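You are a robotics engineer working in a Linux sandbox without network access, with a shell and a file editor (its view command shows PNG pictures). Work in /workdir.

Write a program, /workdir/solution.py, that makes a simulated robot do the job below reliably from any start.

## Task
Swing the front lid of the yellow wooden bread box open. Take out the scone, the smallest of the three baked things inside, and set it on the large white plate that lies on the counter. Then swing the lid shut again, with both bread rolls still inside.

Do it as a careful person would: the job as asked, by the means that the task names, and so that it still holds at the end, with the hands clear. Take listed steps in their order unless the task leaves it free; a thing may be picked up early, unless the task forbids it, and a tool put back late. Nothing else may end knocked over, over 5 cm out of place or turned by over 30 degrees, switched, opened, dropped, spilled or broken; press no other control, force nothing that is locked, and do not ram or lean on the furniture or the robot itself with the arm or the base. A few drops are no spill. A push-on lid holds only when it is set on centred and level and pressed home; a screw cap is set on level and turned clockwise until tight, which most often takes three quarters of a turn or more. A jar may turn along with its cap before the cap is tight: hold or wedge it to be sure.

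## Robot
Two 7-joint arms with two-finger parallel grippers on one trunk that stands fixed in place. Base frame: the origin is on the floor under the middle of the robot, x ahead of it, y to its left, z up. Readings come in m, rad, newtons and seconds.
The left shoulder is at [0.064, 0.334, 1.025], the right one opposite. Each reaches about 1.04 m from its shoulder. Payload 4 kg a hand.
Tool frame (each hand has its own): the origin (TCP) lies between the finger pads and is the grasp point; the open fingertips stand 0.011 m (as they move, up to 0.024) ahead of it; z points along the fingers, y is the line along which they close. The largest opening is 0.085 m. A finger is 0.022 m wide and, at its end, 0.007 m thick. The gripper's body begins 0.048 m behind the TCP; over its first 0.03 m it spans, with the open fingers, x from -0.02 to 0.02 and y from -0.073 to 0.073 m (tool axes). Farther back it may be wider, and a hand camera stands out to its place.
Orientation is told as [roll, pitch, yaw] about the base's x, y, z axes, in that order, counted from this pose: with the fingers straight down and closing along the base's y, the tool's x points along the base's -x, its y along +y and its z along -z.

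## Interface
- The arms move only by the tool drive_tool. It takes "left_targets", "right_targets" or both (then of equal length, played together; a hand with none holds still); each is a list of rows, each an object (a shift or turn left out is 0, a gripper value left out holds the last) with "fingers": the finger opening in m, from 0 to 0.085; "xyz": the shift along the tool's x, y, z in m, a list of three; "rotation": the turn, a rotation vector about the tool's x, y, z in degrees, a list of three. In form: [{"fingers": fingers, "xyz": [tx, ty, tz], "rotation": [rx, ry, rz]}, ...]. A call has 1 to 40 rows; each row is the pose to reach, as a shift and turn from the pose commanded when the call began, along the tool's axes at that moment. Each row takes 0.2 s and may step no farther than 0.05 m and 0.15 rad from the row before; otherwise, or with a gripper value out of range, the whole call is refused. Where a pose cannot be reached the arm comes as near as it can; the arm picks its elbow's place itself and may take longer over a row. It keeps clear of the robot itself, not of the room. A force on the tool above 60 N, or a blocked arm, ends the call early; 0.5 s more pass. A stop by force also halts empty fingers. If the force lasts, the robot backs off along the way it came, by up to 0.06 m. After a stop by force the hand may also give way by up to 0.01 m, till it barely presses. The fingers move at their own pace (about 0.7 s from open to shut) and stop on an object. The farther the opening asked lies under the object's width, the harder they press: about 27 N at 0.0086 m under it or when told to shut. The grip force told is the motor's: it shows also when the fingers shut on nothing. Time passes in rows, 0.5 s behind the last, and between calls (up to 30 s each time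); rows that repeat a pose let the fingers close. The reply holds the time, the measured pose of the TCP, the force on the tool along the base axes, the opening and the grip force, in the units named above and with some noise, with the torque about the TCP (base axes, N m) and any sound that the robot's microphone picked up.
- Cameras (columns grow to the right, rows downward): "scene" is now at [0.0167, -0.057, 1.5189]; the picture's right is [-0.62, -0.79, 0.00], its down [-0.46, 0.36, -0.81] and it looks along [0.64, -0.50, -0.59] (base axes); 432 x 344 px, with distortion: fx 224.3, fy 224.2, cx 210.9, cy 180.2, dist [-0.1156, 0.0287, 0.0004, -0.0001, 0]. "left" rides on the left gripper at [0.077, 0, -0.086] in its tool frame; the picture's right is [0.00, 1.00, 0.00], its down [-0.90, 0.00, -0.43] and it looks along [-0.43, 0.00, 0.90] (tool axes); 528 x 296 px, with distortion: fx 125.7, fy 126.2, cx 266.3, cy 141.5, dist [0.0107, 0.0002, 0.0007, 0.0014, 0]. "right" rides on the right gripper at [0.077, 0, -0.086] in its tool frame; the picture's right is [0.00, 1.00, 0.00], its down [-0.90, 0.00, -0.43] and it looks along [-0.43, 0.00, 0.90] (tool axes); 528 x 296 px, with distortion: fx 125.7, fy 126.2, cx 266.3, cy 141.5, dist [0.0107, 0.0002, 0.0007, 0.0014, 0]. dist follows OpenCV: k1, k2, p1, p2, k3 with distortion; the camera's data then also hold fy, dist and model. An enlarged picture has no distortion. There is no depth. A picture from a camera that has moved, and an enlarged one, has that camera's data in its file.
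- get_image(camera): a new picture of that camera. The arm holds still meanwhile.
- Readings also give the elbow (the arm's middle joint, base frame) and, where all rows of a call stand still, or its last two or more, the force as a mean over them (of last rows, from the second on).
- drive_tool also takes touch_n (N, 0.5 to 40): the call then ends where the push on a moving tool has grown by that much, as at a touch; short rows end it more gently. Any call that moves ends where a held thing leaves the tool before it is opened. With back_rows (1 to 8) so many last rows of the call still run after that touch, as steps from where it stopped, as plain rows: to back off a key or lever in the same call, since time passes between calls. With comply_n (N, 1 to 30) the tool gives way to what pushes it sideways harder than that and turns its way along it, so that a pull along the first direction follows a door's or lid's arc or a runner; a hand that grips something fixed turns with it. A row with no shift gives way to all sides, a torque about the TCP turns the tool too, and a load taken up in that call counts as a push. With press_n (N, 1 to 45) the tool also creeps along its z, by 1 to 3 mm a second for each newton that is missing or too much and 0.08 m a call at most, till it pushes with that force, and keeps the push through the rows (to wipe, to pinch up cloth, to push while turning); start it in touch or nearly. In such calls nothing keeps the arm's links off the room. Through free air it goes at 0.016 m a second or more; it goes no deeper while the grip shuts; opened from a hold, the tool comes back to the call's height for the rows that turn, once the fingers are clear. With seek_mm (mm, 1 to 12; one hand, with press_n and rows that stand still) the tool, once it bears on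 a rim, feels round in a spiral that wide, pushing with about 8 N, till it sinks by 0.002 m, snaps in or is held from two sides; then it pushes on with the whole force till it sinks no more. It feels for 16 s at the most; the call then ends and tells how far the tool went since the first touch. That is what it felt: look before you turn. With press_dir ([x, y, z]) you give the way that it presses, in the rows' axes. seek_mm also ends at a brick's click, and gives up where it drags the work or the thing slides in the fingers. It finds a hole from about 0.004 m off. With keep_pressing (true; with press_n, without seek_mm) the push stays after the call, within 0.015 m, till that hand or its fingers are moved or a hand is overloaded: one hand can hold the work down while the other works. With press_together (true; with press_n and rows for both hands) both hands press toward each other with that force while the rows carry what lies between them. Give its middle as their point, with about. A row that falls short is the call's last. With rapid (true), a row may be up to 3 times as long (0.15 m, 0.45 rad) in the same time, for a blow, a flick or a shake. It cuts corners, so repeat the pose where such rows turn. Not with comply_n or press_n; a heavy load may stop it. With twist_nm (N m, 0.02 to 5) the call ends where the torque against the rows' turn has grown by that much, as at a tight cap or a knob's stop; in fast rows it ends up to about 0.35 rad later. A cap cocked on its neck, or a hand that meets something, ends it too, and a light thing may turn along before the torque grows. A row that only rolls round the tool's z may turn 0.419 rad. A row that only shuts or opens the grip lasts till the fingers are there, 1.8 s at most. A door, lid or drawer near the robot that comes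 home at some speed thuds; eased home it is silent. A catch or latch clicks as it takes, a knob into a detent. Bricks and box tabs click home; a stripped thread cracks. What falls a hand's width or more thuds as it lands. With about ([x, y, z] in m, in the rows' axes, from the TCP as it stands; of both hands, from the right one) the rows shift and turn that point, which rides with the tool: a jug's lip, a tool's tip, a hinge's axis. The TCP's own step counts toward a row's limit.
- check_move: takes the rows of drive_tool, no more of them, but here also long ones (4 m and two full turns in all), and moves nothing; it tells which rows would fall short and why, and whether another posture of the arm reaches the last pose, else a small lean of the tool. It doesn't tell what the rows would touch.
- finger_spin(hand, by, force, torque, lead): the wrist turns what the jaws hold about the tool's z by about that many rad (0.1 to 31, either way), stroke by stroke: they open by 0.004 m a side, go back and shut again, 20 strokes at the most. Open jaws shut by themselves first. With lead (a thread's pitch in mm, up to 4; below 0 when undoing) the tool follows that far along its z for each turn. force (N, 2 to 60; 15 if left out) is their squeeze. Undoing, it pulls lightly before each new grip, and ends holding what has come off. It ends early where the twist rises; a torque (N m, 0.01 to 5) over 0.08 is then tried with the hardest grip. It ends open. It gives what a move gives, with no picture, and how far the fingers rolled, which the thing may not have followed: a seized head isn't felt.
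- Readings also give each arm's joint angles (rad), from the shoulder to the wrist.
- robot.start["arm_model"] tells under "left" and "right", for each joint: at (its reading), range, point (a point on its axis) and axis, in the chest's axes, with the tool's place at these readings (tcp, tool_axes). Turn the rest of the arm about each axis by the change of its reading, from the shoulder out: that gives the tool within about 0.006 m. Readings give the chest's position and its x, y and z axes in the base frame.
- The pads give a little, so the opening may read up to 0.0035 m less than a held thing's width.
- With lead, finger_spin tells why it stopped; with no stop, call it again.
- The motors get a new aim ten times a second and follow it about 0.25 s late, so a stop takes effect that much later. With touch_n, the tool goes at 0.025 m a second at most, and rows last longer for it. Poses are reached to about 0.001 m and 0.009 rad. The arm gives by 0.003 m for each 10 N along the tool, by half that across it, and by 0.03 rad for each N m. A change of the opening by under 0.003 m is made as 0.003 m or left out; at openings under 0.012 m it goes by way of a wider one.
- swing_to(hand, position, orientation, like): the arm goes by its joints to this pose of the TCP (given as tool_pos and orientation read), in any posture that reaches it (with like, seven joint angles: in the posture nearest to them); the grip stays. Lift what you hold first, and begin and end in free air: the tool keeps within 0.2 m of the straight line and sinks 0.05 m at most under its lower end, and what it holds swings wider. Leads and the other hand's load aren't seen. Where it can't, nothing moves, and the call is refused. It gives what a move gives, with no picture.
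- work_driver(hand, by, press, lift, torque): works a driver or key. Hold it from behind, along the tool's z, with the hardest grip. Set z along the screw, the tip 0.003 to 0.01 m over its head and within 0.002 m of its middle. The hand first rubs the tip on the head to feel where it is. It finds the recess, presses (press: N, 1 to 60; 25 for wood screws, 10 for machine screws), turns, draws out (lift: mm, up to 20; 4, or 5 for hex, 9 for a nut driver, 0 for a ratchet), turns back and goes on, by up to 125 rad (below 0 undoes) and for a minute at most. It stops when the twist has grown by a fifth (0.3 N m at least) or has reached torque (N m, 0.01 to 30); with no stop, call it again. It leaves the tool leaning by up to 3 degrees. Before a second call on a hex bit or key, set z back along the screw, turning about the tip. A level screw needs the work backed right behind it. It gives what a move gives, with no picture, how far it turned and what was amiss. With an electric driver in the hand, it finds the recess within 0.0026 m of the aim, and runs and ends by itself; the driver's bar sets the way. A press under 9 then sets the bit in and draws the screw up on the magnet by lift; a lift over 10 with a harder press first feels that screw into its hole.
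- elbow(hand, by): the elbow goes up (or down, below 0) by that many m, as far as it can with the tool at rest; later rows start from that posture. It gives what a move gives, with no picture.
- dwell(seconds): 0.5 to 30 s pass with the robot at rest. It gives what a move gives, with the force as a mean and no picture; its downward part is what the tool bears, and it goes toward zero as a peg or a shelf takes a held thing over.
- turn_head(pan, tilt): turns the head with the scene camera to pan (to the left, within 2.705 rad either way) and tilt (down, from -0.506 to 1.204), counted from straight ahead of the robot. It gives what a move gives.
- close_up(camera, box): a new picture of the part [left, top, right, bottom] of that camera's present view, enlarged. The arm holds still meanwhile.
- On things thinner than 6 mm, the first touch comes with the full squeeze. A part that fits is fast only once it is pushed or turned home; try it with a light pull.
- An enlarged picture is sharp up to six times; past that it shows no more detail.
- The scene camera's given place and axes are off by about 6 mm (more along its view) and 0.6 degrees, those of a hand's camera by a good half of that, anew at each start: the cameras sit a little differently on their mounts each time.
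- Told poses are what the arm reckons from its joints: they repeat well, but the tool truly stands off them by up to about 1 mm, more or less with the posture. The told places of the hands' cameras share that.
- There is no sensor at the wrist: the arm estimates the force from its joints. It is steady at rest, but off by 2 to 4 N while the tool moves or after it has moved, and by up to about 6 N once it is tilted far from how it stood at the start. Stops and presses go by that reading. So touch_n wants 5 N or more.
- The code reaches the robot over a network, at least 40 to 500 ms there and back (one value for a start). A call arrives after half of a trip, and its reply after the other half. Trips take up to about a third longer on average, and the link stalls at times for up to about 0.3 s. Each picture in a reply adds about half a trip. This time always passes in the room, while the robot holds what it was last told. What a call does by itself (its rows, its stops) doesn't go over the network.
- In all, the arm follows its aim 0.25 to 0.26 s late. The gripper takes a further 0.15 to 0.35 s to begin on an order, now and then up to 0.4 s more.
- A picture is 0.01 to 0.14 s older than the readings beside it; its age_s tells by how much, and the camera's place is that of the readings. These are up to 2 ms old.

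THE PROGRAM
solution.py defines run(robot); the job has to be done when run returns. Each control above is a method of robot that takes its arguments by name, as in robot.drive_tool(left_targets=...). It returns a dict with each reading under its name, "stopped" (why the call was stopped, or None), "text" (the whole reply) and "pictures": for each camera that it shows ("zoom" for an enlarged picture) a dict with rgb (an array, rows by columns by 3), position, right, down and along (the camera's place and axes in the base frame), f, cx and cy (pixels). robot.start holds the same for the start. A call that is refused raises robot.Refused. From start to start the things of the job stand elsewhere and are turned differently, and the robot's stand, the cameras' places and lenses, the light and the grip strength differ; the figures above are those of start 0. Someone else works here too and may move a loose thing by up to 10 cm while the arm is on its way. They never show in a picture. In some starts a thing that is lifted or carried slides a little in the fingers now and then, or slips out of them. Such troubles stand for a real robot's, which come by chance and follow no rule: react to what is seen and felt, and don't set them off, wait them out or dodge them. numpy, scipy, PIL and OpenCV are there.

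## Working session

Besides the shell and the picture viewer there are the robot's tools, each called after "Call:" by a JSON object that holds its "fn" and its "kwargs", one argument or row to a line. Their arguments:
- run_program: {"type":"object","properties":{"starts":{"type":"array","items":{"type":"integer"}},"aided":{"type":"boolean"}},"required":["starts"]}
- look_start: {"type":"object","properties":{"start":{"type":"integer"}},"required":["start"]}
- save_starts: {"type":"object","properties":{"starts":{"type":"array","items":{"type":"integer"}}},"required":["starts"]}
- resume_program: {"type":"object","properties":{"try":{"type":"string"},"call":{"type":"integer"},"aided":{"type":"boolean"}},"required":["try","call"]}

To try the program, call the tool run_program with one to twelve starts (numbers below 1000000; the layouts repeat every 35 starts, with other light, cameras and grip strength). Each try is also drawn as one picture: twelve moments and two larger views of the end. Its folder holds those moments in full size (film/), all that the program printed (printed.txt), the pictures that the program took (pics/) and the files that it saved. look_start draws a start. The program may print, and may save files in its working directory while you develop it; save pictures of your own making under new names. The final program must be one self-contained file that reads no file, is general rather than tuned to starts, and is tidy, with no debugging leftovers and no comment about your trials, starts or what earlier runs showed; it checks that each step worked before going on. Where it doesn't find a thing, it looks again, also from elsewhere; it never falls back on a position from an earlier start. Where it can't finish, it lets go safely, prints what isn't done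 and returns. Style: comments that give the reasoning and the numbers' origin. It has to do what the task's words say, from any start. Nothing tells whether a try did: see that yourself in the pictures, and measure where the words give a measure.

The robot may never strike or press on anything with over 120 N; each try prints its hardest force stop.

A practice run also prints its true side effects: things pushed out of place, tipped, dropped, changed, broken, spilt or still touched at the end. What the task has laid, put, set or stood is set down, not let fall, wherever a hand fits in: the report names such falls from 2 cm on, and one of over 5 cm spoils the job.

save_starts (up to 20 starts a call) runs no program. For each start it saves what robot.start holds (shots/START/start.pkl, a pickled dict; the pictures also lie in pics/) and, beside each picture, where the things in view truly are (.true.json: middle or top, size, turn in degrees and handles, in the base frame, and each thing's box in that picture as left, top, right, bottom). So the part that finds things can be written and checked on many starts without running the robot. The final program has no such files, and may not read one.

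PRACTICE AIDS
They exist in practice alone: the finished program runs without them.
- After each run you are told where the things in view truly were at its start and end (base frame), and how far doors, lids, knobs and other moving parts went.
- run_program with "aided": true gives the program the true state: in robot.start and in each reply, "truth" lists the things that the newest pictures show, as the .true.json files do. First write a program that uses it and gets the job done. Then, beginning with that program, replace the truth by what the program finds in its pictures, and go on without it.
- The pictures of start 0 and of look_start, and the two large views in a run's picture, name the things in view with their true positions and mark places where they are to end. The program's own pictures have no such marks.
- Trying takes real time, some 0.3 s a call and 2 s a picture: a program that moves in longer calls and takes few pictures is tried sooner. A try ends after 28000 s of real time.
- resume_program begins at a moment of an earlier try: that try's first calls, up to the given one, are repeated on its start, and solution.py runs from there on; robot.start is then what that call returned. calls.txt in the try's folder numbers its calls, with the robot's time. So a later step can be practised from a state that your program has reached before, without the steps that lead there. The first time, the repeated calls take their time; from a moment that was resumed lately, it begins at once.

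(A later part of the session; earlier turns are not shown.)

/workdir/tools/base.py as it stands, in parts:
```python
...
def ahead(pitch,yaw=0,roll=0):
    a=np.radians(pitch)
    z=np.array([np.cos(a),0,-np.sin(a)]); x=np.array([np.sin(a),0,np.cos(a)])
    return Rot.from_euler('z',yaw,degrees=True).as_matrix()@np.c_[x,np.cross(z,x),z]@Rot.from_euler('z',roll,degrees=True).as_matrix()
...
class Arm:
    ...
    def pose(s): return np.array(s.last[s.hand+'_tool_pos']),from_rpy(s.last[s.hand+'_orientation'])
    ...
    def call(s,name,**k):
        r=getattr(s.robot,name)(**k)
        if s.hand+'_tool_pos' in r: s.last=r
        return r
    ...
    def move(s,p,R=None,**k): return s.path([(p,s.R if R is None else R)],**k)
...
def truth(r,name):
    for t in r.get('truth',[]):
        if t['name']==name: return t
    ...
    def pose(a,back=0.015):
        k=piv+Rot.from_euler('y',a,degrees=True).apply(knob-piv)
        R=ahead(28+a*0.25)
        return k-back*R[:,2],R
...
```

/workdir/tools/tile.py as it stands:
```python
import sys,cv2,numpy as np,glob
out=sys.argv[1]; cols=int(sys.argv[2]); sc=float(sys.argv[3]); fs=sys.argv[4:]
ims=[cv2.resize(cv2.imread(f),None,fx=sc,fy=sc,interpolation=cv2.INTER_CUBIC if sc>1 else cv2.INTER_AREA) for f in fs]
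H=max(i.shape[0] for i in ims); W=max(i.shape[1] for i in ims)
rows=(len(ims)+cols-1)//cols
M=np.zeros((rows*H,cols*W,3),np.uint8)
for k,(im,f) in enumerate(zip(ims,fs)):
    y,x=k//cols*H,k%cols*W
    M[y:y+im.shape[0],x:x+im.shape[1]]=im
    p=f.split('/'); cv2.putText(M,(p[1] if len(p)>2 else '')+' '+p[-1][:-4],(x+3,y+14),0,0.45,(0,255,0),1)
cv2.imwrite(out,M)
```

Call:
{"fn": "run_program", "kwargs": {
  "starts": [6]
}}

```text
start 6: the program ran to its end; ended at 109 s after 61 calls; force stops 0; side effects: biscuit broken; picture: runs/010_start6/film.png
truly, at the start (base frame, m): bread box lid middle [0.878, -0.25, 1.016], turned to -0.0 degrees (shut 0.0, open 50.0); supper plate middle [0.613, -0.284, 0.921], turned -113.0 degrees; front right burner knob middle [0.442, 0.17, 0.838], turned to 0.0 degrees (shut 0.0, open 200.0); front right burner grate middle [0.61, 0.232, 0.932], turned -90.0 degrees; back right burner knob middle [0.442, 0.248, 0.838], turned to 0.0 degrees (shut 0.0, open 200.0)
truly, at the end (base frame, m): bread box lid middle [0.878, -0.25, 1.016], turned to -0.0 degrees (shut 0.0, open 50.0); supper plate middle [0.613, -0.284, 0.921], turned -113.0 degrees; bread box middle [0.95, -0.25, 1.001], turned -90.0 degrees; creamer middle [0.985, -0.215, 1.131], turned -90.0 degrees; corner chest top drawer middle [0.685, -0.399, 0.752], slid to 0.0 (shut 0.0, open 0.4); cabinet light switch middle [0.802, -0.23, 1.313], slid to 0.0 (shut 0.0, open 0.014); toothpick jar middle [1.0, -0.28, 1.134], turned -90.0 degrees; butter dish middle [0.99, -0.117, 1.095], turned -86.0 degrees; butter dish cover middle [0.99, -0.117, 1.131], turned -86.0 degrees; left cancel key middle [0.822, -0.555, 0.955], slid to -0.0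 (shut 0.0, open 0.003); honey bottle middle [0.99, -0.37, 1.163], turned -90.0 degrees; left toaster lever middle [0.886, -0.546, 1.046], slid to -0.0 (shut 0.0, open 0.066); toast shade dial middle [0.815, -0.605, 0.96], turned to 0.0 degrees (shut 0.0, open 240.0); front right burner grate middle [0.61, 0.232, 0.932], turned -90.0 degrees; toaster middle [0.925, -0.605, 1.003], turned -90.0 degrees; fire extinguisher middle [1.032, -0.008, 1.148], turned -90.0 degrees
truly, parts that move: bread box lid turns from 0 (shut) to 50 (open) degrees: -0 at the start, -0 to 49.7 on the way, -0 at the end; front right burner knob turns from 0 (shut) to 200 (open) degrees: 0 at the start, 0 to 0 on the way, 0 at the end; back right burner knob turns from 0 (shut) to 200 (open) degrees: 0 at the start, 0 to 0 on the way, 0 at the end; cabinet light switch slides from 0 (shut) to 14 (open) mm: 0 at the start, 0 to 0 on the way, 0 at the end; left toaster lever slides from 0 (shut) to 66 (open) mm: -0 at the start, -0 to -0 on the way, -0 at the end; toast shade dial turns from 0 (shut) to 240 (open) degrees: 0 at the start, 0 to 0 on the way, 0 at the end; corner chest top drawer slides from 0 (shut) to 400 (open) mm: 0 at the start, 0 to 0 on the way, 0 at the end; left cancel key slides from 0 (shut) to 3 (open) mm: -0 at the start, -0 to -0 on the way, -0 at the end
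7,  0.055 ]), np.float64(0.83)), (array([ 0.9249, -0.1565,  0.0317,  0.0524]), np.float64(0.83))]
  bun 0.43 [(array([ 0.9552, -0.3464,  0.0284,  0.0479]), np.float64(0.65)), (array([ 0.9651, -0.361 ,  0.0442,  0.0424]), np.float64(0.94))]
  bun 0.41 [(array([ 0.9997, -0.3495,  0.0235,  0.0393]), np.float64(0.65)), (array([ 0.9943, -0.3593,  0.0364,  0.0387]), np.float64(0.56))]
  bun 0.38 [(array([ 0.9972, -0.2326,  0.0269,  0.0364]), np.float64(0.69)), (array([ 1.0027, -0.2366,  0.0329,  0.0357]), np.float64(0.65))]
  bun 0.36 [(array([ 0.9566, -0.2441,  0.0324,  0.0474]), np.float64(0.77)), (array([ 0.9219, -0.2552,  0.0383,  0.0529]), np.float64(0.29))]
  bun 0.34 [(array([ 0.964 , -0.1279,  0.025 ,  0.0355]), np.float64(0.69)), (array([ 0.9671, -0.1273,  0.0247,  0.0352]), np.float64(0.77))]
[Bun(foot=array([ 0.9208, -0.1553,  0.9282]), radius=np.float64(0.026723275359896295)), Bun(foot=array([ 0.96  , -0.2453,  0.9282]), radius=np.float64(0.034842136530153514)), Bun(foot=array([ 0.9652, -0.3609,  0.9282]), radius=np.float64(0.044348682870028126))]
t 87.7 [ 0.7111 -0.2495  1.0147] err [ 0.8 -0.  -0.5] F [-0.5, -0.3, 0.7] w 0.0852 0.1 q [-0.47  0.82 -1.06  2.06  2.49  1.04 -2.16]  
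refit [ 0.403  -0.1804  0.444  -0.0643] 1.0 lid 49.8999999999998
t 90.8 [ 0.8329 -0.2504  1.0868] err [-0.7 -0.5 -1.1] F [-0.7, -0.5, -0.5] w 0.0408 0.1 q [-0.39  0.82 -1.    1.58  2.25  0.72 -1.81]  
t 94.4 [ 0.8813 -0.2492  1.0713] err [0.7 0.9 0.5] F [-1.5, -0.4, 1.6] w 0.0403 0.0 q [-0.33  0.92 -0.95  1.42  2.24  0.67 -1.73]  
t 96.3 [ 0.8808 -0.2506  1.0726] err [ 0.2 -0.5  1.8] F [-2.8, 0.1, 1.4] w 0.0175 28.2 q [-0.32  0.91 -0.95  1.42  2.23  0.68 -1.73]  
t 101.0 [ 0.8119 -0.2504  0.9663] err [ 0.3 -0.6  0.4] F [1.2, -3.0, 2.3] w 0.0175 28.4 q [-0.38  0.96 -0.96  1.68  2.33  0.8  -1.91]  
t 102.3 [ 0.8107 -0.2505  0.9568] err [ 0.9 -0.7  4.5] F [-0.3, -3.5, 8.0] w 0.0175 28.1 q [-0.38  0.98 -0.96  1.68  2.35  0.8  -1.92]  ['heard: thud']
t 105.0 [ 0.8107 -0.2504  0.9568] err [ 0.9 -0.6  4.5] F [0.9, -0.7, 1.5] w 0.0401 0.0 q [-0.38  0.97 -0.96  1.68  2.35  0.8  -1.92]  
t 106.2 [ 0.7662 -0.2492  0.9769] err [-0.2  0.8 -3.2] F [2.1, -0.2, -1.1] w 0.0401 0.1 q [-0.42  0.89 -1.    1.83  2.34  0.85 -1.97]  
t 108.1 [ 0.7109 -0.2478  1.0155] err [0.6 1.7 0.3] F [0.9, -0.1, 0.3] w 0.0852 0.1 q [-0.47  0.83 -1.08  2.06  2.49  1.05 -2.16]  
refit [ 0.3982 -0.3939  0.7651 -0.0726] 1.0 lid 0.09999999999997833
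Done: the scone is on the plate, and the lid is shut on both rolls.
```

```bash
cd /workdir && grep -v '^  bun' runs/010_start6/printed.txt | cut -c1-220; ls runs/010_start6 runs/010_start6/pics
```

```text
t 4.7 [0.3596 0.3301 1.2505] err [-0.4  0.1  0.5] F [-0.6, -1.3, -0.1] w 0.0852 0.0 q [-1.11  0.38 -1.77  1.16  0.41  2.03  2.65]  
t 12.8 [ 0.5604 -0.3303  1.1496] err [ 0.4 -0.3 -0.4] F [-0.1, 0.5, 0.6] w 0.0852 0.0 q [ 0.09 -0.1   0.09  2.32  0.02 -0.29 -0.01]  
t 13.8 [ 0.5594 -0.3296  1.1509] err [-0.6  0.4  0.9] F [0.3, 0.8, 0.5] w 0.0852 0.0 q [ 0.07 -0.11  0.06  2.31 -0.04 -0.29  0.04]  
t 17.4 [ 0.7127 -0.2443  1.0232] err [ 0.5 -0.8 -2.1] F [-0.5, -0.2, 0.4] w 0.0852 0.0 q [ 0.18  0.5  -0.08  2.06 -0.4  -0.68  0.28]  
t 19.4 [ 0.7767 -0.2434  0.9842] err [-0.5  0.3  0.9] F [0.1, 0.7, 1.7] w 0.0852 0.0 q [ 0.18  0.62 -0.02  1.81 -0.47 -0.41  0.34]  
box [ 0.9853 -0.2504  0.9302 -0.1998] [ 0.003   0.0063  0.0049 -0.004   0.0055 -0.0005] 0.9102564102564102
t 21.6 [ 0.7657 -0.2496  0.9791] err [-0.3  0.1  0.2] F [-0.7, 1.1, 1.8] w 0.0403 0.1 q [ 0.17  0.61 -0.03  1.84 -0.45 -0.42  0.34]  
t 24.6 [ 0.8106 -0.2502  0.9554] err [ 0.5 -0.4 -0. ] F [-0.8, 0.8, 0.0] w 0.0403 0.1 q [ 0.14  0.73 -0.03  1.71 -0.42 -0.41  0.32]  
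t 26.4 [ 0.8104 -0.2503  0.9557] err [ 0.3 -0.5  0.3] F [-0.5, 1.4, 0.9] w 0.0175 24.6 q [ 0.14  0.73 -0.03  1.71 -0.42 -0.41  0.32]  
t 30.8 [ 0.8689 -0.2504  1.0631] err [-0.5 -0.4  0.3] F [-2.0, 0.2, -2.9] w 0.0175 24.3 q [ 0.18  0.69  0.05  1.49 -0.46 -0.27  0.37]  
t 32.2 [ 0.88   -0.2503  1.0718] err [-0.8 -0.2  0.8] F [-3.1, 0.8, -1.6] w 0.0175 24.3 q [ 0.19  0.7   0.07  1.45 -0.47 -0.24  0.38]  
t 34.0 [ 0.8804 -0.2505  1.0711] err [-0.4 -0.4  0.1] F [0.4, 0.6, 1.0] w 0.0401 0.1 q [ 0.18  0.7   0.06  1.45 -0.47 -0.24  0.37]  
t 35.2 [ 0.8336 -0.2496  1.0885] err [0.2 1.  0.4] F [2.2, 0.7, -0.8] w 0.0401 0.0 q [ 0.18  0.58  0.04  1.6  -0.48 -0.3   0.39]  
t 37.2 [ 0.71   -0.249   1.0154] err [-0.3  0.5  0.2] F [1.3, 1.0, 1.8] w 0.0852 0.0 q [ 0.16  0.52 -0.08  2.09 -0.36 -0.72  0.23]  
refit [ 0.1803 -0.0298  0.0928  0.0671] 1.0 lid 49.7999999999998
t 38.6 [ 0.7103 -0.2493  1.0152] err [-0.   0.2 -0. ] F [1.3, 1.0, 1.8] w 0.0852 0.0 q [ 0.16  0.52 -0.08  2.09 -0.36 -0.72  0.23]  
plate 0.6107924476712561 -0.2815294382304911 0.22916666666666666
plate 0.6166349268575997 -0.28177036181642234 0.6041666666666666
t 42.8 [ 0.8541 -0.1555  0.9719] err [ 0.7 -0.8 -1.3] F [0.1, -0.2, 0.6] w 0.0852 0.0 q [ 0.22  0.87 -0.1   1.6  -0.31 -0.67  0.28]  
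t 44.7 [ 0.9003 -0.1487  0.9736] err [0.1 0.4 0.4] F [-0.7, 0.2, -0.3] w 0.0852 0.1 q [ 0.23  0.94 -0.07  1.41 -0.34 -0.55  0.31]  
t 48.5 [ 0.9618 -0.1423  0.9644] err [-0.1 -0.3 -0.8] F [-0.9, -1.7, 0.6] w 0.0852 0.0 q [ 0.22  1.07 -0.04  1.12 -0.35 -0.38  0.33]  
t 50.3 [ 0.962  -0.1424  0.965 ] err [ 0.1 -0.4 -0.2] F [-0.1, -0.7, 1.3] w 0.0703 0.5 q [ 0.22  1.07 -0.04  1.12 -0.35 -0.38  0.33]  
t 51.8 [ 0.9619 -0.1423  0.9651] err [ 0.  -0.3 -0.1] F [-0.3, -0.3, 1.5] w 0.0677 0.7 q [ 0.22  1.07 -0.04  1.13 -0.35 -0.38  0.33]  
t 53.3 [ 0.9618 -0.1425  0.9653] err [-0.1 -0.5  0.1] F [-0.3, -0.8, 1.6] w 0.0629 1.4 q [ 0.22  1.07 -0.04  1.13 -0.35 -0.38  0.33]  
t 55.3 [ 0.9616 -0.1424  0.9654] err [-0.3 -0.4  0.2] F [-0.6, -0.6, 1.5] w 0.0607 2.1 q [ 0.22  1.07 -0.04  1.13 -0.35 -0.38  0.33]  
t 57.6 [ 0.9618 -0.1423  0.9654] err [-0.1 -0.3  0.2] F [-0.3, -0.2, 0.5] w 0.0588 1.3 q [ 0.23  1.06 -0.04  1.12 -0.35 -0.38  0.33] stopped in row 3 (right hand): the held thing left the tool; the commanded pose is now 
t 59.1 [ 0.9616 -0.1424  0.9655] err [-0.3 -0.4  0.3] F [-0.6, -0.2, 1.1] w 0.054 4.0 q [ 0.23  1.06 -0.04  1.13 -0.35 -0.38  0.33]  
t 60.5 [ 0.9279 -0.1465  0.9744] err [155.8  18.6   0.9] F [1.6, 0.8, 0.5] w 0.0564 0.8 q [ 0.22  0.98 -0.06  1.29 -0.32 -0.47  0.3 ] stopped in row 4 (right hand): the held thing left the tool; the commanded pose is now
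t 62.4 [ 0.891  -0.1631  0.9745] err [281.1 122.9  -6.7] F [1.9, 0.3, 0.5] w 0.0552 0.1 q [ 0.12  0.92 -0.16  1.46 -0.16 -0.53  0.24] stopped in row 3 (right hand): the held thing left the tool; the commanded pose is now
t 67.4 [ 0.6098 -0.2861  0.9818] err [-0.1 -0.1  0.6] F [2.2, -0.7, 0.3] w 0.0552 0.0 q [-0.74  0.6  -0.53  2.24  0.97 -0.74 -0.14]  
plate 0.6113710194712494 -0.2850075325636358 0.5833333333333334
t 70.5 [ 0.6099 -0.2851  0.9548] err [ 0.   0.9 -0.4] F [-0.5, -0.2, 1.0] w 0.0552 0.0 q [-0.7   0.67 -0.5   2.24  0.94 -0.77 -0.05]  
t 72.8 [ 0.6099 -0.2851  0.9549] err [ 0.   0.9 -0.3] F [-0.5, -0.2, 0.9] w 0.0852 0.1 q [-0.7   0.66 -0.5   2.24  0.94 -0.77 -0.05]  
t 74.0 [ 0.61   -0.2862  1.0053] err [ 0.1 -1.1  0.4] F [-0.4, -1.8, -1.6] w 0.0852 0.1 q [-0.78  0.53 -0.59  2.2   1.06 -0.67 -0.27]  
t 76.6 [ 0.6094 -0.2855  1.0551] err [-0.6  0.7 -0.2] F [0.1, -0.9, -1.0] w 0.0852 0.1 q [-0.5   0.26 -0.38  1.85  2.34 -0.56 -1.82]  
plate 0.6116900930648336 -0.28549779114929574 0.625
[]
t 80.0 [ 0.7104 -0.2501  1.0148] err [ 0.1 -0.6 -0.4] F [-0.2, -0.9, 0.7] w 0.0852 0.2 q [-0.48  0.82 -1.07  2.06  2.5   1.04 -2.17]  
t 82.6 [ 0.7114 -0.1792  1.0154] err [0.8 0.3 0.2] F [0.2, -0.7, 0.2] w 0.0852 0.1 q [-0.27  0.85 -1.05  1.99  2.4   1.16 -2.15]  
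t 85.4 [ 0.709  -0.3199  1.0162] err [-1.1 -0.4  1. ] F [-0.1, 0.7, 0.2] w 0.0852 0.0 q [-0.69  0.82 -1.1   2.1   2.63  0.93 -2.18]  
[Bun(foot=array([ 0.9208, -0.1553,  0.9282]), radius=np.float64(0.026723275359896295)), Bun(foot=array([ 0.96  , -0.2453,  0.9282]), radius=np.float64(0.034842136530153514)), Bun(foot=array([ 0.9652, -0.3609,  0.9282]), 
t 87.7 [ 0.7111 -0.2495  1.0147] err [ 0.8 -0.  -0.5] F [-0.5, -0.3, 0.7] w 0.0852 0.1 q [-0.47  0.82 -1.06  2.06  2.49  1.04 -2.16]  
refit [ 0.403  -0.1804  0.444  -0.0643] 1.0 lid 49.8999999999998
t 90.8 [ 0.8329 -0.2504  1.0868] err [-0.7 -0.5 -1.1] F [-0.7, -0.5, -0.5] w 0.0408 0.1 q [-0.39  0.82 -1.    1.58  2.25  0.72 -1.81]  
t 94.4 [ 0.8813 -0.2492  1.0713] err [0.7 0.9 0.5] F [-1.5, -0.4, 1.6] w 0.0403 0.0 q [-0.33  0.92 -0.95  1.42  2.24  0.67 -1.73]  
t 96.3 [ 0.8808 -0.2506  1.0726] err [ 0.2 -0.5  1.8] F [-2.8, 0.1, 1.4] w 0.0175 28.2 q [-0.32  0.91 -0.95  1.42  2.23  0.68 -1.73]  
t 101.0 [ 0.8119 -0.2504  0.9663] err [ 0.3 -0.6  0.4] F [1.2, -3.0, 2.3] w 0.0175 28.4 q [-0.38  0.96 -0.96  1.68  2.33  0.8  -1.91]  
t 102.3 [ 0.8107 -0.2505  0.9568] err [ 0.9 -0.7  4.5] F [-0.3, -3.5, 8.0] w 0.0175 28.1 q [-0.38  0.98 -0.96  1.68  2.35  0.8  -1.92]  ['heard: thud']
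t 105.0 [ 0.8107 -0.2504  0.9568] err [ 0.9 -0.6  4.5] F [0.9, -0.7, 1.5] w 0.0401 0.0 q [-0.38  0.97 -0.96  1.68  2.35  0.8  -1.92]  
t 106.2 [ 0.7662 -0.2492  0.9769] err [-0.2  0.8 -3.2] F [2.1, -0.2, -1.1] w 0.0401 0.1 q [-0.42  0.89 -1.    1.83  2.34  0.85 -1.97]  
t 108.1 [ 0.7109 -0.2478  1.0155] err [0.6 1.7 0.3] F [0.9, -0.1, 0.3] w 0.0852 0.1 q [-0.47  0.83 -1.08  2.06  2.49  1.05 -2.16]  
refit [ 0.3982 -0.3939  0.7651 -0.0726] 1.0 lid 0.09999999999997833
Done: the scone is on the plate, and the lid is shut on both rolls.
runs/010_start6:
calls.txt
film
film.png
pics
printed.txt
solution.py

runs/010_start6/pics:
000_left.json
000_left.png
000_right.json
000_right.png
000_scene.json
000_scene.png
005_right.json
005_right.png
007_zoom.json
007_zoom.png
010_right.json
010_right.png
022_zoom.json
022_zoom.png
024_zoom.json
024_zoom.png
025_right.json
025_right.png
026_scene.json
026_scene.png
028_zoom.json
028_zoom.png
030_zoom.json
030_zoom.png
042_right.json
042_right.png
046_scene.json
046_scene.png
047_right.json
047_right.png
049_right.json
049_right.png
054_zoom.json
054_zoom.png
057_zoom.json
057_zoom.png
059_zoom.json
059_zoom.png
062_zoom.json
062_zoom.png
064_zoom.json
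064_zoom.png
077_zoom.json
077_zoom.png
```

View /workdir/runs/010_start6/film.png

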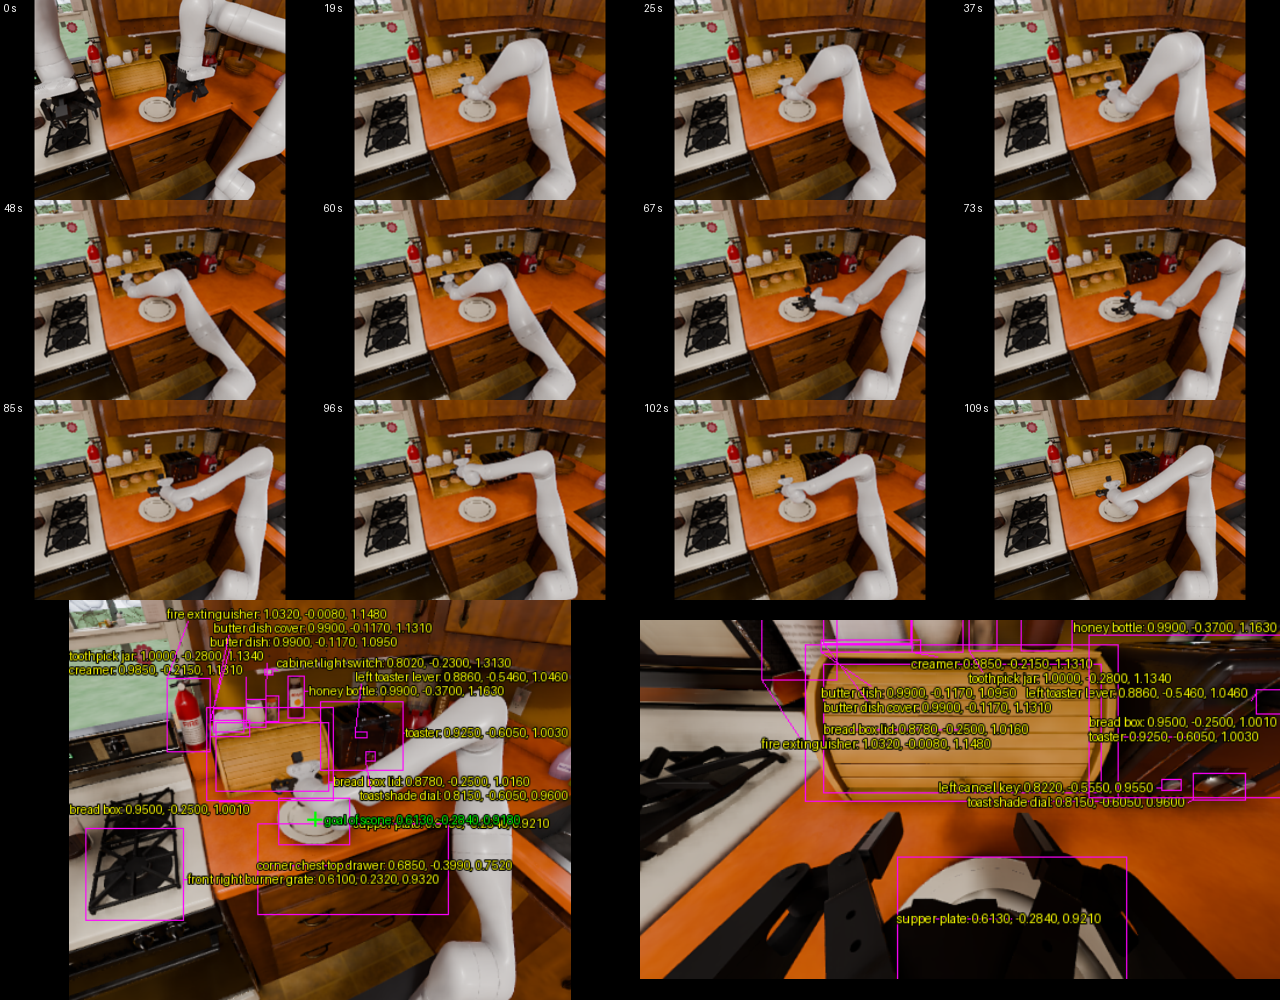

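```bash
cd /workdir/runs/010_start6/pics && python ../../../tools/tile.py ../../../view/a.png 3 1 028_zoom.png 030_zoom.png 042_right.png 047_right.png 049_right.png 054_zoom.png 057_zoom.png 059_zoom.png 005_right.png; cd /workdir; grep -v '^t' runs/008_start6/printed.txt | cut -c1-260 | tail -32; cat tools/e4.py
```

```text
swing t 13.3 [ 0.5499 -0.2499  1.1494] err [-0.1  0.1 -0.6] [ 0.1 -0.1  0.2] F [-0.1, 0.4, 0.1] M [0.05, 0.07, -0.03] w 0.0852 0.0 q [0.002, -0.079, -0.271, 1.957, 0.456, 0.449, -0.607] None [-0.0] []
grip t 21.1 [ 0.81   -0.2505  0.957 ] err [ 0.2442 -0.5    -0.0421] [ 0.1  0.1 -0.2] F [-0.3, -0.3, 0.7] M [0.19, 0.21, -0.07] w 0.0175 24.2 q [-0.159, 0.798, -0.524, 1.693, 2.419, 0.565, -2.267] None [-0.0] []
opened t 25.9 [ 0.883  -0.2504  1.0775] err [-0.2511 -0.4     0.0889] [-0.2 -0.  -0.3] F [-2.7, -1.0, -2.0] M [-0.02, -0.01, -0.05] w 0.0175 25.0 q [-0.134, 0.826, -0.656, 0.995, 0.967, 0.693, -0.67] None [49.7] []
over floor t 34.5 [ 0.8799 -0.2499  0.995 ] err [-0.1  0.1  0. ] [-0.2  0.1  0. ] F [-0.1, 0.7, 0.8] M [0.21, 0.29, -0.16] w 0.0852 0.1 q [-0.086, 0.948, -0.407, 1.581, 2.878, 0.85, -2.655] None [49.8] []
floor touch t 37.9 [ 0.8799 -0.2506  0.9502] err [0. 0. 0.] [0. 0. 0.] F [0.9, 0.6, 3.0] M [0.21, 0.66, 0.02] w 0.0852 0.0 q [-0.091, 1.037, -0.414, 1.576, 2.927, 0.922, -2.67] stopped in row 13 (right hand): the force on the tool changed by as much as was ask
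pre t 40.8 [ 0.8805 -0.1387  0.9706] err [0.5 1.3 0.6] [ 0.1 -0.2  0.2] F [-0.3, -0.6, -0.2] M [0.26, 0.16, 0.1] w 0.0852 0.0 q [0.063, 0.962, -0.415, 1.463, 2.683, 0.661, -2.491] None [49.8] []
in t 42.6 [ 0.9299 -0.1396  0.9665] err [-0.1  0.4  0.5] [ 0.2 -0.2  0.2] F [0.0, 0.3, 0.6] M [0.27, 0.34, -0.02] w 0.0852 0.1 q [0.089, 1.038, -0.365, 1.257, 2.651, 0.531, -2.449] None [49.8] []
lid touch t 47.4 [ 0.9746 -0.1387  0.9687] err [0. 0. 0.] [0. 0. 0.] F [0.0, 0.1, 3.1] M [0.14, 0.36, 0.05] w 0.0852 0.0 q [0.122, 1.115, -0.311, 1.035, 2.541, 0.394, -2.347] stopped in row 17 (right hand): the force on the tool changed by as much as was asked
{'name': 'scone', 'centre': [0.97, -0.14, 0.954], 'size': [0.069, 0.068, 0.048], 'yaw': -90.0, 'tilt': 0, 'foot_top_z': [0.93, 0.978]} {'name': 'bread box lid', 'centre': [0.98, -0.25, 1.068], 'handles': [[0.895, -0.25, 1.068]], 'moves': 'turns', 'axis': [0.0,
back t 49.0 [ 0.9704 -0.1392  0.9661] err [-0.2 -0.5 -2.6] [ 0.   0.1 -0. ] F [1.3, -0.2, 2.6] M [0.23, 0.53, 0.21] w 0.0852 0.0 q [0.113, 1.11, -0.325, 1.058, 2.562, 0.41, -2.36] None [49.6] []
w0.075 t 50.8 [ 0.9704 -0.1391  0.9664] err [-0.2 -0.4 -2.3] [ 0.1  0.  -0.1] F [1.3, 0.1, 2.0] M [0.24, 0.47, 0.14] w 0.0751 0.0 q [0.113, 1.112, -0.326, 1.059, 2.564, 0.412, -2.361] None [49.6] []
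{'name': 'scone', 'centre': [0.97, -0.14, 0.954], 'size': [0.069, 0.068, 0.048], 'yaw': -90.0, 'tilt': 0, 'foot_top_z': [0.93, 0.978]}
w0.071 t 53.0 [ 0.9704 -0.1391  0.9664] err [-0.2 -0.4 -2.3] [ 0.1  0.  -0.1] F [1.5, -0.1, 2.0] M [0.25, 0.49, 0.15] w 0.0713 0.0 q [0.113, 1.11, -0.326, 1.059, 2.564, 0.412, -2.361] None [49.6] []
{'name': 'scone', 'centre': [0.97, -0.14, 0.954], 'size': [0.069, 0.068, 0.048], 'yaw': -90.0, 'tilt': 0, 'foot_top_z': [0.93, 0.978]}
w0.068 t 54.8 [ 0.9704 -0.1391  0.9664] err [-0.2 -0.4 -2.3] [ 0.1  0.  -0.1] F [1.6, -0.2, 1.9] M [0.28, 0.48, 0.17] w 0.0684 0.1 q [0.113, 1.11, -0.326, 1.059, 2.564, 0.412, -2.361] None [49.6] []
{'name': 'scone', 'centre': [0.97, -0.14, 0.954], 'size': [0.069, 0.068, 0.048], 'yaw': -90.0, 'tilt': 0, 'foot_top_z': [0.93, 0.978]}
w0.065 t 56.7 [ 0.9703 -0.1392  0.9666] err [-0.3 -0.5 -2.1] [0.1 0.  0. ] F [0.9, 0.3, 1.5] M [0.29, 0.42, 0.11] w 0.0641 1.0 q [0.113, 1.11, -0.326, 1.059, 2.564, 0.414, -2.361] None [49.6] []
{'name': 'scone', 'centre': [0.97, -0.14, 0.954], 'size': [0.069, 0.068, 0.048], 'yaw': -90.0, 'tilt': 0, 'foot_top_z': [0.93, 0.978]}
w0.062 t 58.9 [ 0.9702 -0.1393  0.9668] err [-0.4 -0.6 -1.9] [ 0.1  0.  -0. ] F [0.9, 0.2, 1.5] M [0.28, 0.43, 0.14] w 0.0617 1.9 q [0.113, 1.11, -0.326, 1.059, 2.564, 0.414, -2.361] None [49.6] []
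{'name': 'scone', 'centre': [0.971, -0.14, 0.954], 'size': [0.069, 0.068, 0.048], 'yaw': -89.0, 'tilt': 0, 'foot_top_z': [0.93, 0.978]}
w0.059 t 61.4 [ 0.9701 -0.1392  0.9671] err [0. 0. 0.] [0. 0. 0.] F [1.0, 0.2, 1.3] M [0.33, 0.35, 0.13] w 0.06 2.2 q [0.113, 1.108, -0.325, 1.059, 2.56, 0.41, -2.358] stopped in row 3 (right hand): the held thing left the tool; the commanded pose is now the m
{'name': 'scone', 'centre': [0.972, -0.139, 0.954], 'size': [0.069, 0.068, 0.048], 'yaw': -89.0, 'tilt': 0, 'foot_top_z': [0.93, 0.978]}
w0.056 t 63.7 [ 0.9699 -0.1394  0.9673] err [-0.2 -0.2  0.2] [-0. -0.  0.] F [0.6, -0.3, 1.5] M [0.32, 0.33, 0.13] w 0.0552 3.6 q [0.113, 1.108, -0.325, 1.061, 2.559, 0.41, -2.358] None [49.6] []
{'name': 'scone', 'centre': [0.973, -0.139, 0.954], 'size': [0.069, 0.068, 0.048], 'yaw': -88.0, 'tilt': 0, 'foot_top_z': [0.93, 0.978]}
drag t 67.4 [ 0.8899 -0.1596  0.9704] err [-0.2 -0.4  0.3] [ 0.  -0.1 -0. ] F [0.9, 0.6, -0.4] M [0.38, 0.42, -0.06] w 0.0552 3.4 q [0.009, 0.972, -0.443, 1.449, 2.724, 0.637, -2.487] None [49.6] []
{'name': 'scone', 'centre': [0.893, -0.159, 0.957], 'size': [0.069, 0.068, 0.048], 'yaw': -88.0, 'tilt': 0, 'foot_top_z': [0.933, 0.981]}
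{'name': 'scone', 'centre': [0.893, -0.159, 0.954], 'size': [0.069, 0.068, 0.048], 'yaw': -84.0, 'tilt': 0, 'foot_top_z': [0.93, 0.978]}
def run(robot):
    A=Arm(robot); L=Arm(robot,'left')
    L.move([0.38,0.33,1.25])
    A.swing([0.55,-0.25,1.15],ahead(40),like=[0,0.1,0,1.9,0,0.3,0]); A.show('swing')
    A.move([0.70,-0.25,1.02],ahead(28))
    knob=open_aided(robot,A)
    A.move([0.78,-0.2,1.03],ahead(15),fingers=0.085)
    A.move([0.88,-0.25,0.995],ahead(8)); A.show('over floor')
    A.move([0.88,-0.25,0.94],touch_n=5,step=0.004); A.show('floor touch')
    A.move([0.88,-0.25,0.995])
    A.move([0.88,-0.14,0.97],ahead(16,6),fingers=0.085); A.show('pre')
    r=robot.get_image(camera='right')
    A.move([0.93,-0.14,0.966]); A.show('in')
    r=robot.get_image(camera='right')
    A.move([0.98,-0.14,0.966],touch_n=5,step=0.003); A.show('lid touch')
    r=robot.get_image(camera='right'); print(truth(r,'scone'),truth(r,'bread box lid'),truth(r,'bread box'))
    A.move(A.p-[0.004,0,0]); A.show('back')
    for w in [0.075,0.071,0.068,0.065,0.062,0.059,0.056]:
        r=A.move(A.p,fingers=w,hold=2); A.show(f'w{w}')
        r=robot.get_image(camera='right'); print(truth(r,'scone'))
        if A.last['right_gripper_force']>4: break
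    zoom_at(robot,'right',r['pictures']['right'],[0.97,-0.14,0.954],80)
    A.move(A.p+[-0.08,-0.02,0.003],step=0.01); A.show('drag')
    r=robot.get_image(camera='right'); print(truth(r,'scone'))
    A.move(A.p,fingers=0.085,hold=2)
    A.move(A.p+[-0.06,0,0.02]); 
    r=robot.get_image(camera='right'); print(truth(r,'scone'))
    zoom_at(robot,'right',r['pictures']['right'],truth(r,'scone')['centre'],80)
```

View /workdir/view/a.png

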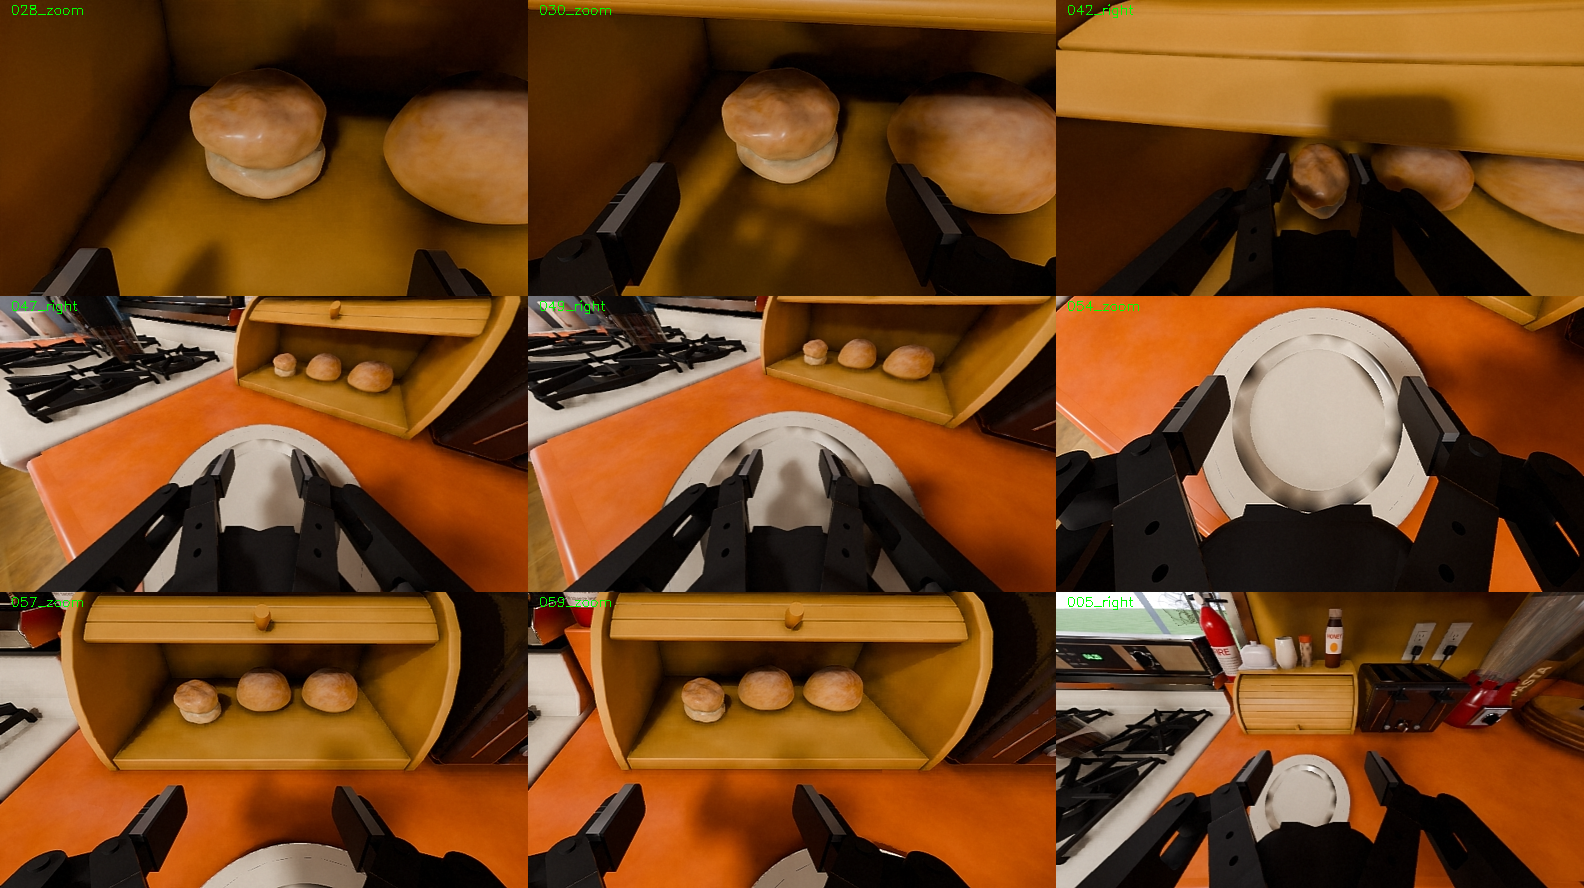

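```bash
cd /workdir && sed -n 26,45p runs/010_start6/calls.txt | cut -c1-150; cat > tools/e6.py <<'E'
def run(robot):
    A=Arm(robot)
    def T():
        r=robot.get_image(camera='right'); t=truth(r,'scone')
        if t: print('     scone',t['centre'],'rel',((np.array(t['centre'])-A.pose()[0])*1000).round(1),t['yaw'],t['tilt'],{k:v for k,v in t.items() if k not in('name','centre','size','yaw','tilt','foot_top_z')})
    def S(tag):
        r=A.last; print(tag,r['time_s'],A.pose()[0],'F',r['right_force'],'w',r['right_grip_width'],r['right_gripper_force'],(r['stopped'] or '')[:70])
    S('at')
    A.move(A.p,fingers=0.063,hold=2); S('0.063'); T()
    A.call('dwell',seconds=1); S('dwell')
    A.move(A.p+[0,0,0.008],step=0.004); S('lift'); T()
    A.move(A.p+[-0.05,-0.006,0],step=0.01); S('pull'); T()
    A.move(A.p+[-0.14,-0.017,0],step=0.015); S('pull'); T()
    A.move([0.606,-0.286,0.983],ahead(22,36),step=0.015); S('hover'); T()
    A.move([0.606,-0.286,0.958],step=0.004,touch_n=5); S('down'); T()
    A.move(A.p,fingers=0.085,hold=2); S('open'); T()
    A.move(A.p+[0,0,0.06]); T()
E
cat tools/base.py tools/e6.py > solution.py
```

```text
26 48.5 s drive_tool
27 50.3 s drive_tool
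28 51.8 s drive_tool
29 53.3 s drive_tool
30 55.3 s drive_tool
31 57.6 s drive_tool
32 59.1 s drive_tool
33 60.5 s drive_tool
34 60.7 s get_image
35 62.4 s drive_tool
36 67.4 s drive_tool
37 67.7 s get_image
38 68.1 s get_image
39 70.5 s drive_tool
40 70.8 s get_image
41 72.8 s drive_tool
42 74.0 s drive_tool
43 76.6 s drive_tool
44 76.9 s close_up
45 80.0 s drive_tool
```

Call:
{"fn": "resume_program", "kwargs": {
  "try": "010_start6",
  "call": 26,
  "aided": true
}}

```text
start 6: the program ran to its end; ended at 71 s after 17 calls; force stops 0; side effects: none; picture: runs/011_start6/film.png
truly, at the start (base frame, m): bread box lid middle [0.878, -0.25, 1.016], turned to -0.0 degrees (shut 0.0, open 50.0); supper plate middle [0.613, -0.284, 0.921], turned -113.0 degrees; front right burner knob middle [0.442, 0.17, 0.838], turned to 0.0 degrees (shut 0.0, open 200.0); front right burner grate middle [0.61, 0.232, 0.932], turned -90.0 degrees; back right burner knob middle [0.442, 0.248, 0.838], turned to 0.0 degrees (shut 0.0, open 200.0)
truly, at the end (base frame, m): bread box lid middle [0.979, -0.25, 1.068], turned to 49.6 degrees (shut 0.0, open 50.0); scone middle [0.874, -0.153, 0.954], turned -72.0 degrees; supper plate middle [0.613, -0.284, 0.921], turned -113.0 degrees; corner chest top drawer middle [0.685, -0.399, 0.752], slid to 0.0 (shut 0.0, open 0.4); left cancel key middle [0.822, -0.555, 0.955], slid to -0.0 (shut 0.0, open 0.003); cabinet light switch middle [0.802, -0.23, 1.313], slid to 0.0 (shut 0.0, open 0.014); bread roll middle [0.97, -0.25, 0.953]; bread box middle [0.95, -0.25, 1.001], turned -90.0 degrees; bread roll middle [0.97, -0.36, 0.953]; left toaster lever middle [0.886, -0.546, 1.046], slid to -0.0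 (shut 0.0, open 0.066); toast shade dial middle [0.815, -0.605, 0.96], turned to 0.0 degrees (shut 0.0, open 240.0); creamer middle [0.985, -0.215, 1.131], turned -90.0 degrees; toothpick jar middle [1.0, -0.28, 1.134], turned -90.0 degrees; front right burner grate middle [0.61, 0.232, 0.932], turned -90.0 degrees; honey bottle middle [0.99, -0.37, 1.163], turned -90.0 degrees; butter dish middle [0.99, -0.117, 1.095], turned -86.0 degrees
truly, parts that move: bread box lid turns from 0 (shut) to 50 (open) degrees: -0 at the start, -0 to 49.6 on the way, 49.6 at the end; front right burner knob turns from 0 (shut) to 200 (open) degrees: 0 at the start, 0 to 0 on the way, 0 at the end; back right burner knob turns from 0 (shut) to 200 (open) degrees: 0 at the start, 0 to 0 on the way, 0 at the end; cabinet light switch slides from 0 (shut) to 14 (open) mm: 0 at the start, 0 to 0 on the way, 0 at the end; left toaster lever slides from 0 (shut) to 66 (open) mm: -0 at the start, -0 to -0 on the way, -0 at the end; toast shade dial turns from 0 (shut) to 240 (open) degrees: 0 at the start, 0 to 0 on the way, 0 at the end; corner chest top drawer slides from 0 (shut) to 400 (open) mm: 0 at the start, 0 to 0 on the way, 0 at the end; extinguisher lever turns from 0 (shut) to 14 (open) degrees: -0 at the start, -0 to -0 on the way, -0 at the end
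at 48.5 [ 0.962  -0.1423  0.9642] F [-0.9, -1.7, 0.6] w 0.0852 0.0 
0.063 50.7 [ 0.9615 -0.1425  0.964 ] F [0.0, -0.5, 2.1] w 0.0631 1.8 stopped in row 3 (right hand): the held thing left the tool; the comma
     scone [0.972, -0.141, 0.954] rel [ 10.5   1.5 -10. ] -89.0 1 {}
dwell 53.0 [ 0.9615 -0.1424  0.9644] F [0.1, -0.2, 3.2] w 0.0631 0.8 
lift 54.2 [ 0.9613 -0.1427  0.9723] F [1.1, 0.7, -2.5] w 0.0631 0.6 
     scone [0.973, -0.141, 0.956] rel [ 11.7   1.7 -16.3] -86.0 8 {}
pull 56.6 [ 0.9115 -0.1486  0.9725] F [2.1, 0.8, 0.6] w 0.0631 0.8 
     scone [0.926, -0.147, 0.956] rel [ 14.5   1.6 -16.5] -80.0 6 {}
pull 59.8 [ 0.7708 -0.1645  0.973 ] F [2.0, -0.3, 0.6] w 0.0629 0.1 
     scone [0.874, -0.153, 0.954] rel [103.2  11.5 -19. ] -72.0 0 {}
hover 63.9 [ 0.6055 -0.2857  0.9833] F [1.7, -1.4, 0.1] w 0.0629 0.0 
     scone [0.874, -0.153, 0.954] rel [268.5 132.7 -29.3] -72.0 0 {}
down 66.5 [ 0.6064 -0.2862  0.9584] F [0.4, -1.2, 1.5] w 0.0629 0.0 
     scone [0.874, -0.153, 0.954] rel [267.6 133.2  -4.4] -72.0 0 {}
open 68.9 [ 0.6059 -0.2861  0.9587] F [-0.6, -1.9, 1.1] w 0.0847 0.1 
     scone [0.874, -0.153, 0.954] rel [268.1 133.1  -4.7] -72.0 0 {}
     scone [0.874, -0.153, 0.954] rel [268.3 132.9 -65.4] -72.0 0 {}
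```

```bash
cd /workdir && cat > tools/e6.py <<'E'
def run(robot):
    A=Arm(robot)
    def T():
        r=robot.get_image(camera='right'); t=truth(r,'scone')
        if t: print('     scone',t['centre'],'rel',((np.array(t['centre'])-A.pose()[0])*1000).round(1),t['yaw'],t['tilt'],t['size']); return np.array(t['centre'])
    def S(tag):
        r=A.last; print(tag,r['time_s'],A.pose()[0],'F',r['right_force'],'w',r['right_grip_width'],r['right_gripper_force'],(r['stopped'] or '')[30:70])
    A.move(A.p,fingers=0.061,hold=2); S('0.061'); T()
    A.move(A.p+[-0.06,-0.007,0],step=0.01); S('pull'); T()
    A.move(A.p,fingers=0.085,hold=2); c=T()
    A.move([c[0]-0.04,c[1]-0.004,0.975],ahead(30,6))
    A.move([c[0]+0.002,c[1],0.956],touch_n=8); S('in'); T()
    for w in (0.068,0.064,0.060,0.057):
        A.move(A.p,fingers=w,hold=2); S(w); A.call('dwell',seconds=1); S('   dwell')
    T()
    A.move(A.p+[0,0,0.008],step=0.004); S('lift'); T()
    A.move(A.p+[-0.14,-0.017,0],step=0.015); S('pull'); T()
    A.move([0.612,-0.284,0.970],ahead(30,36),step=0.015); S('hover'); T()
    A.move([0.612,-0.284,0.942],step=0.004,touch_n=5); S('down'); T()
    A.move(A.p,fingers=0.085,hold=2); S('open'); T()
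    A.move(A.p+[0,0,0.06]); T()
E
cat tools/base.py tools/e6.py > solution.py
```

```text
(no output)
```

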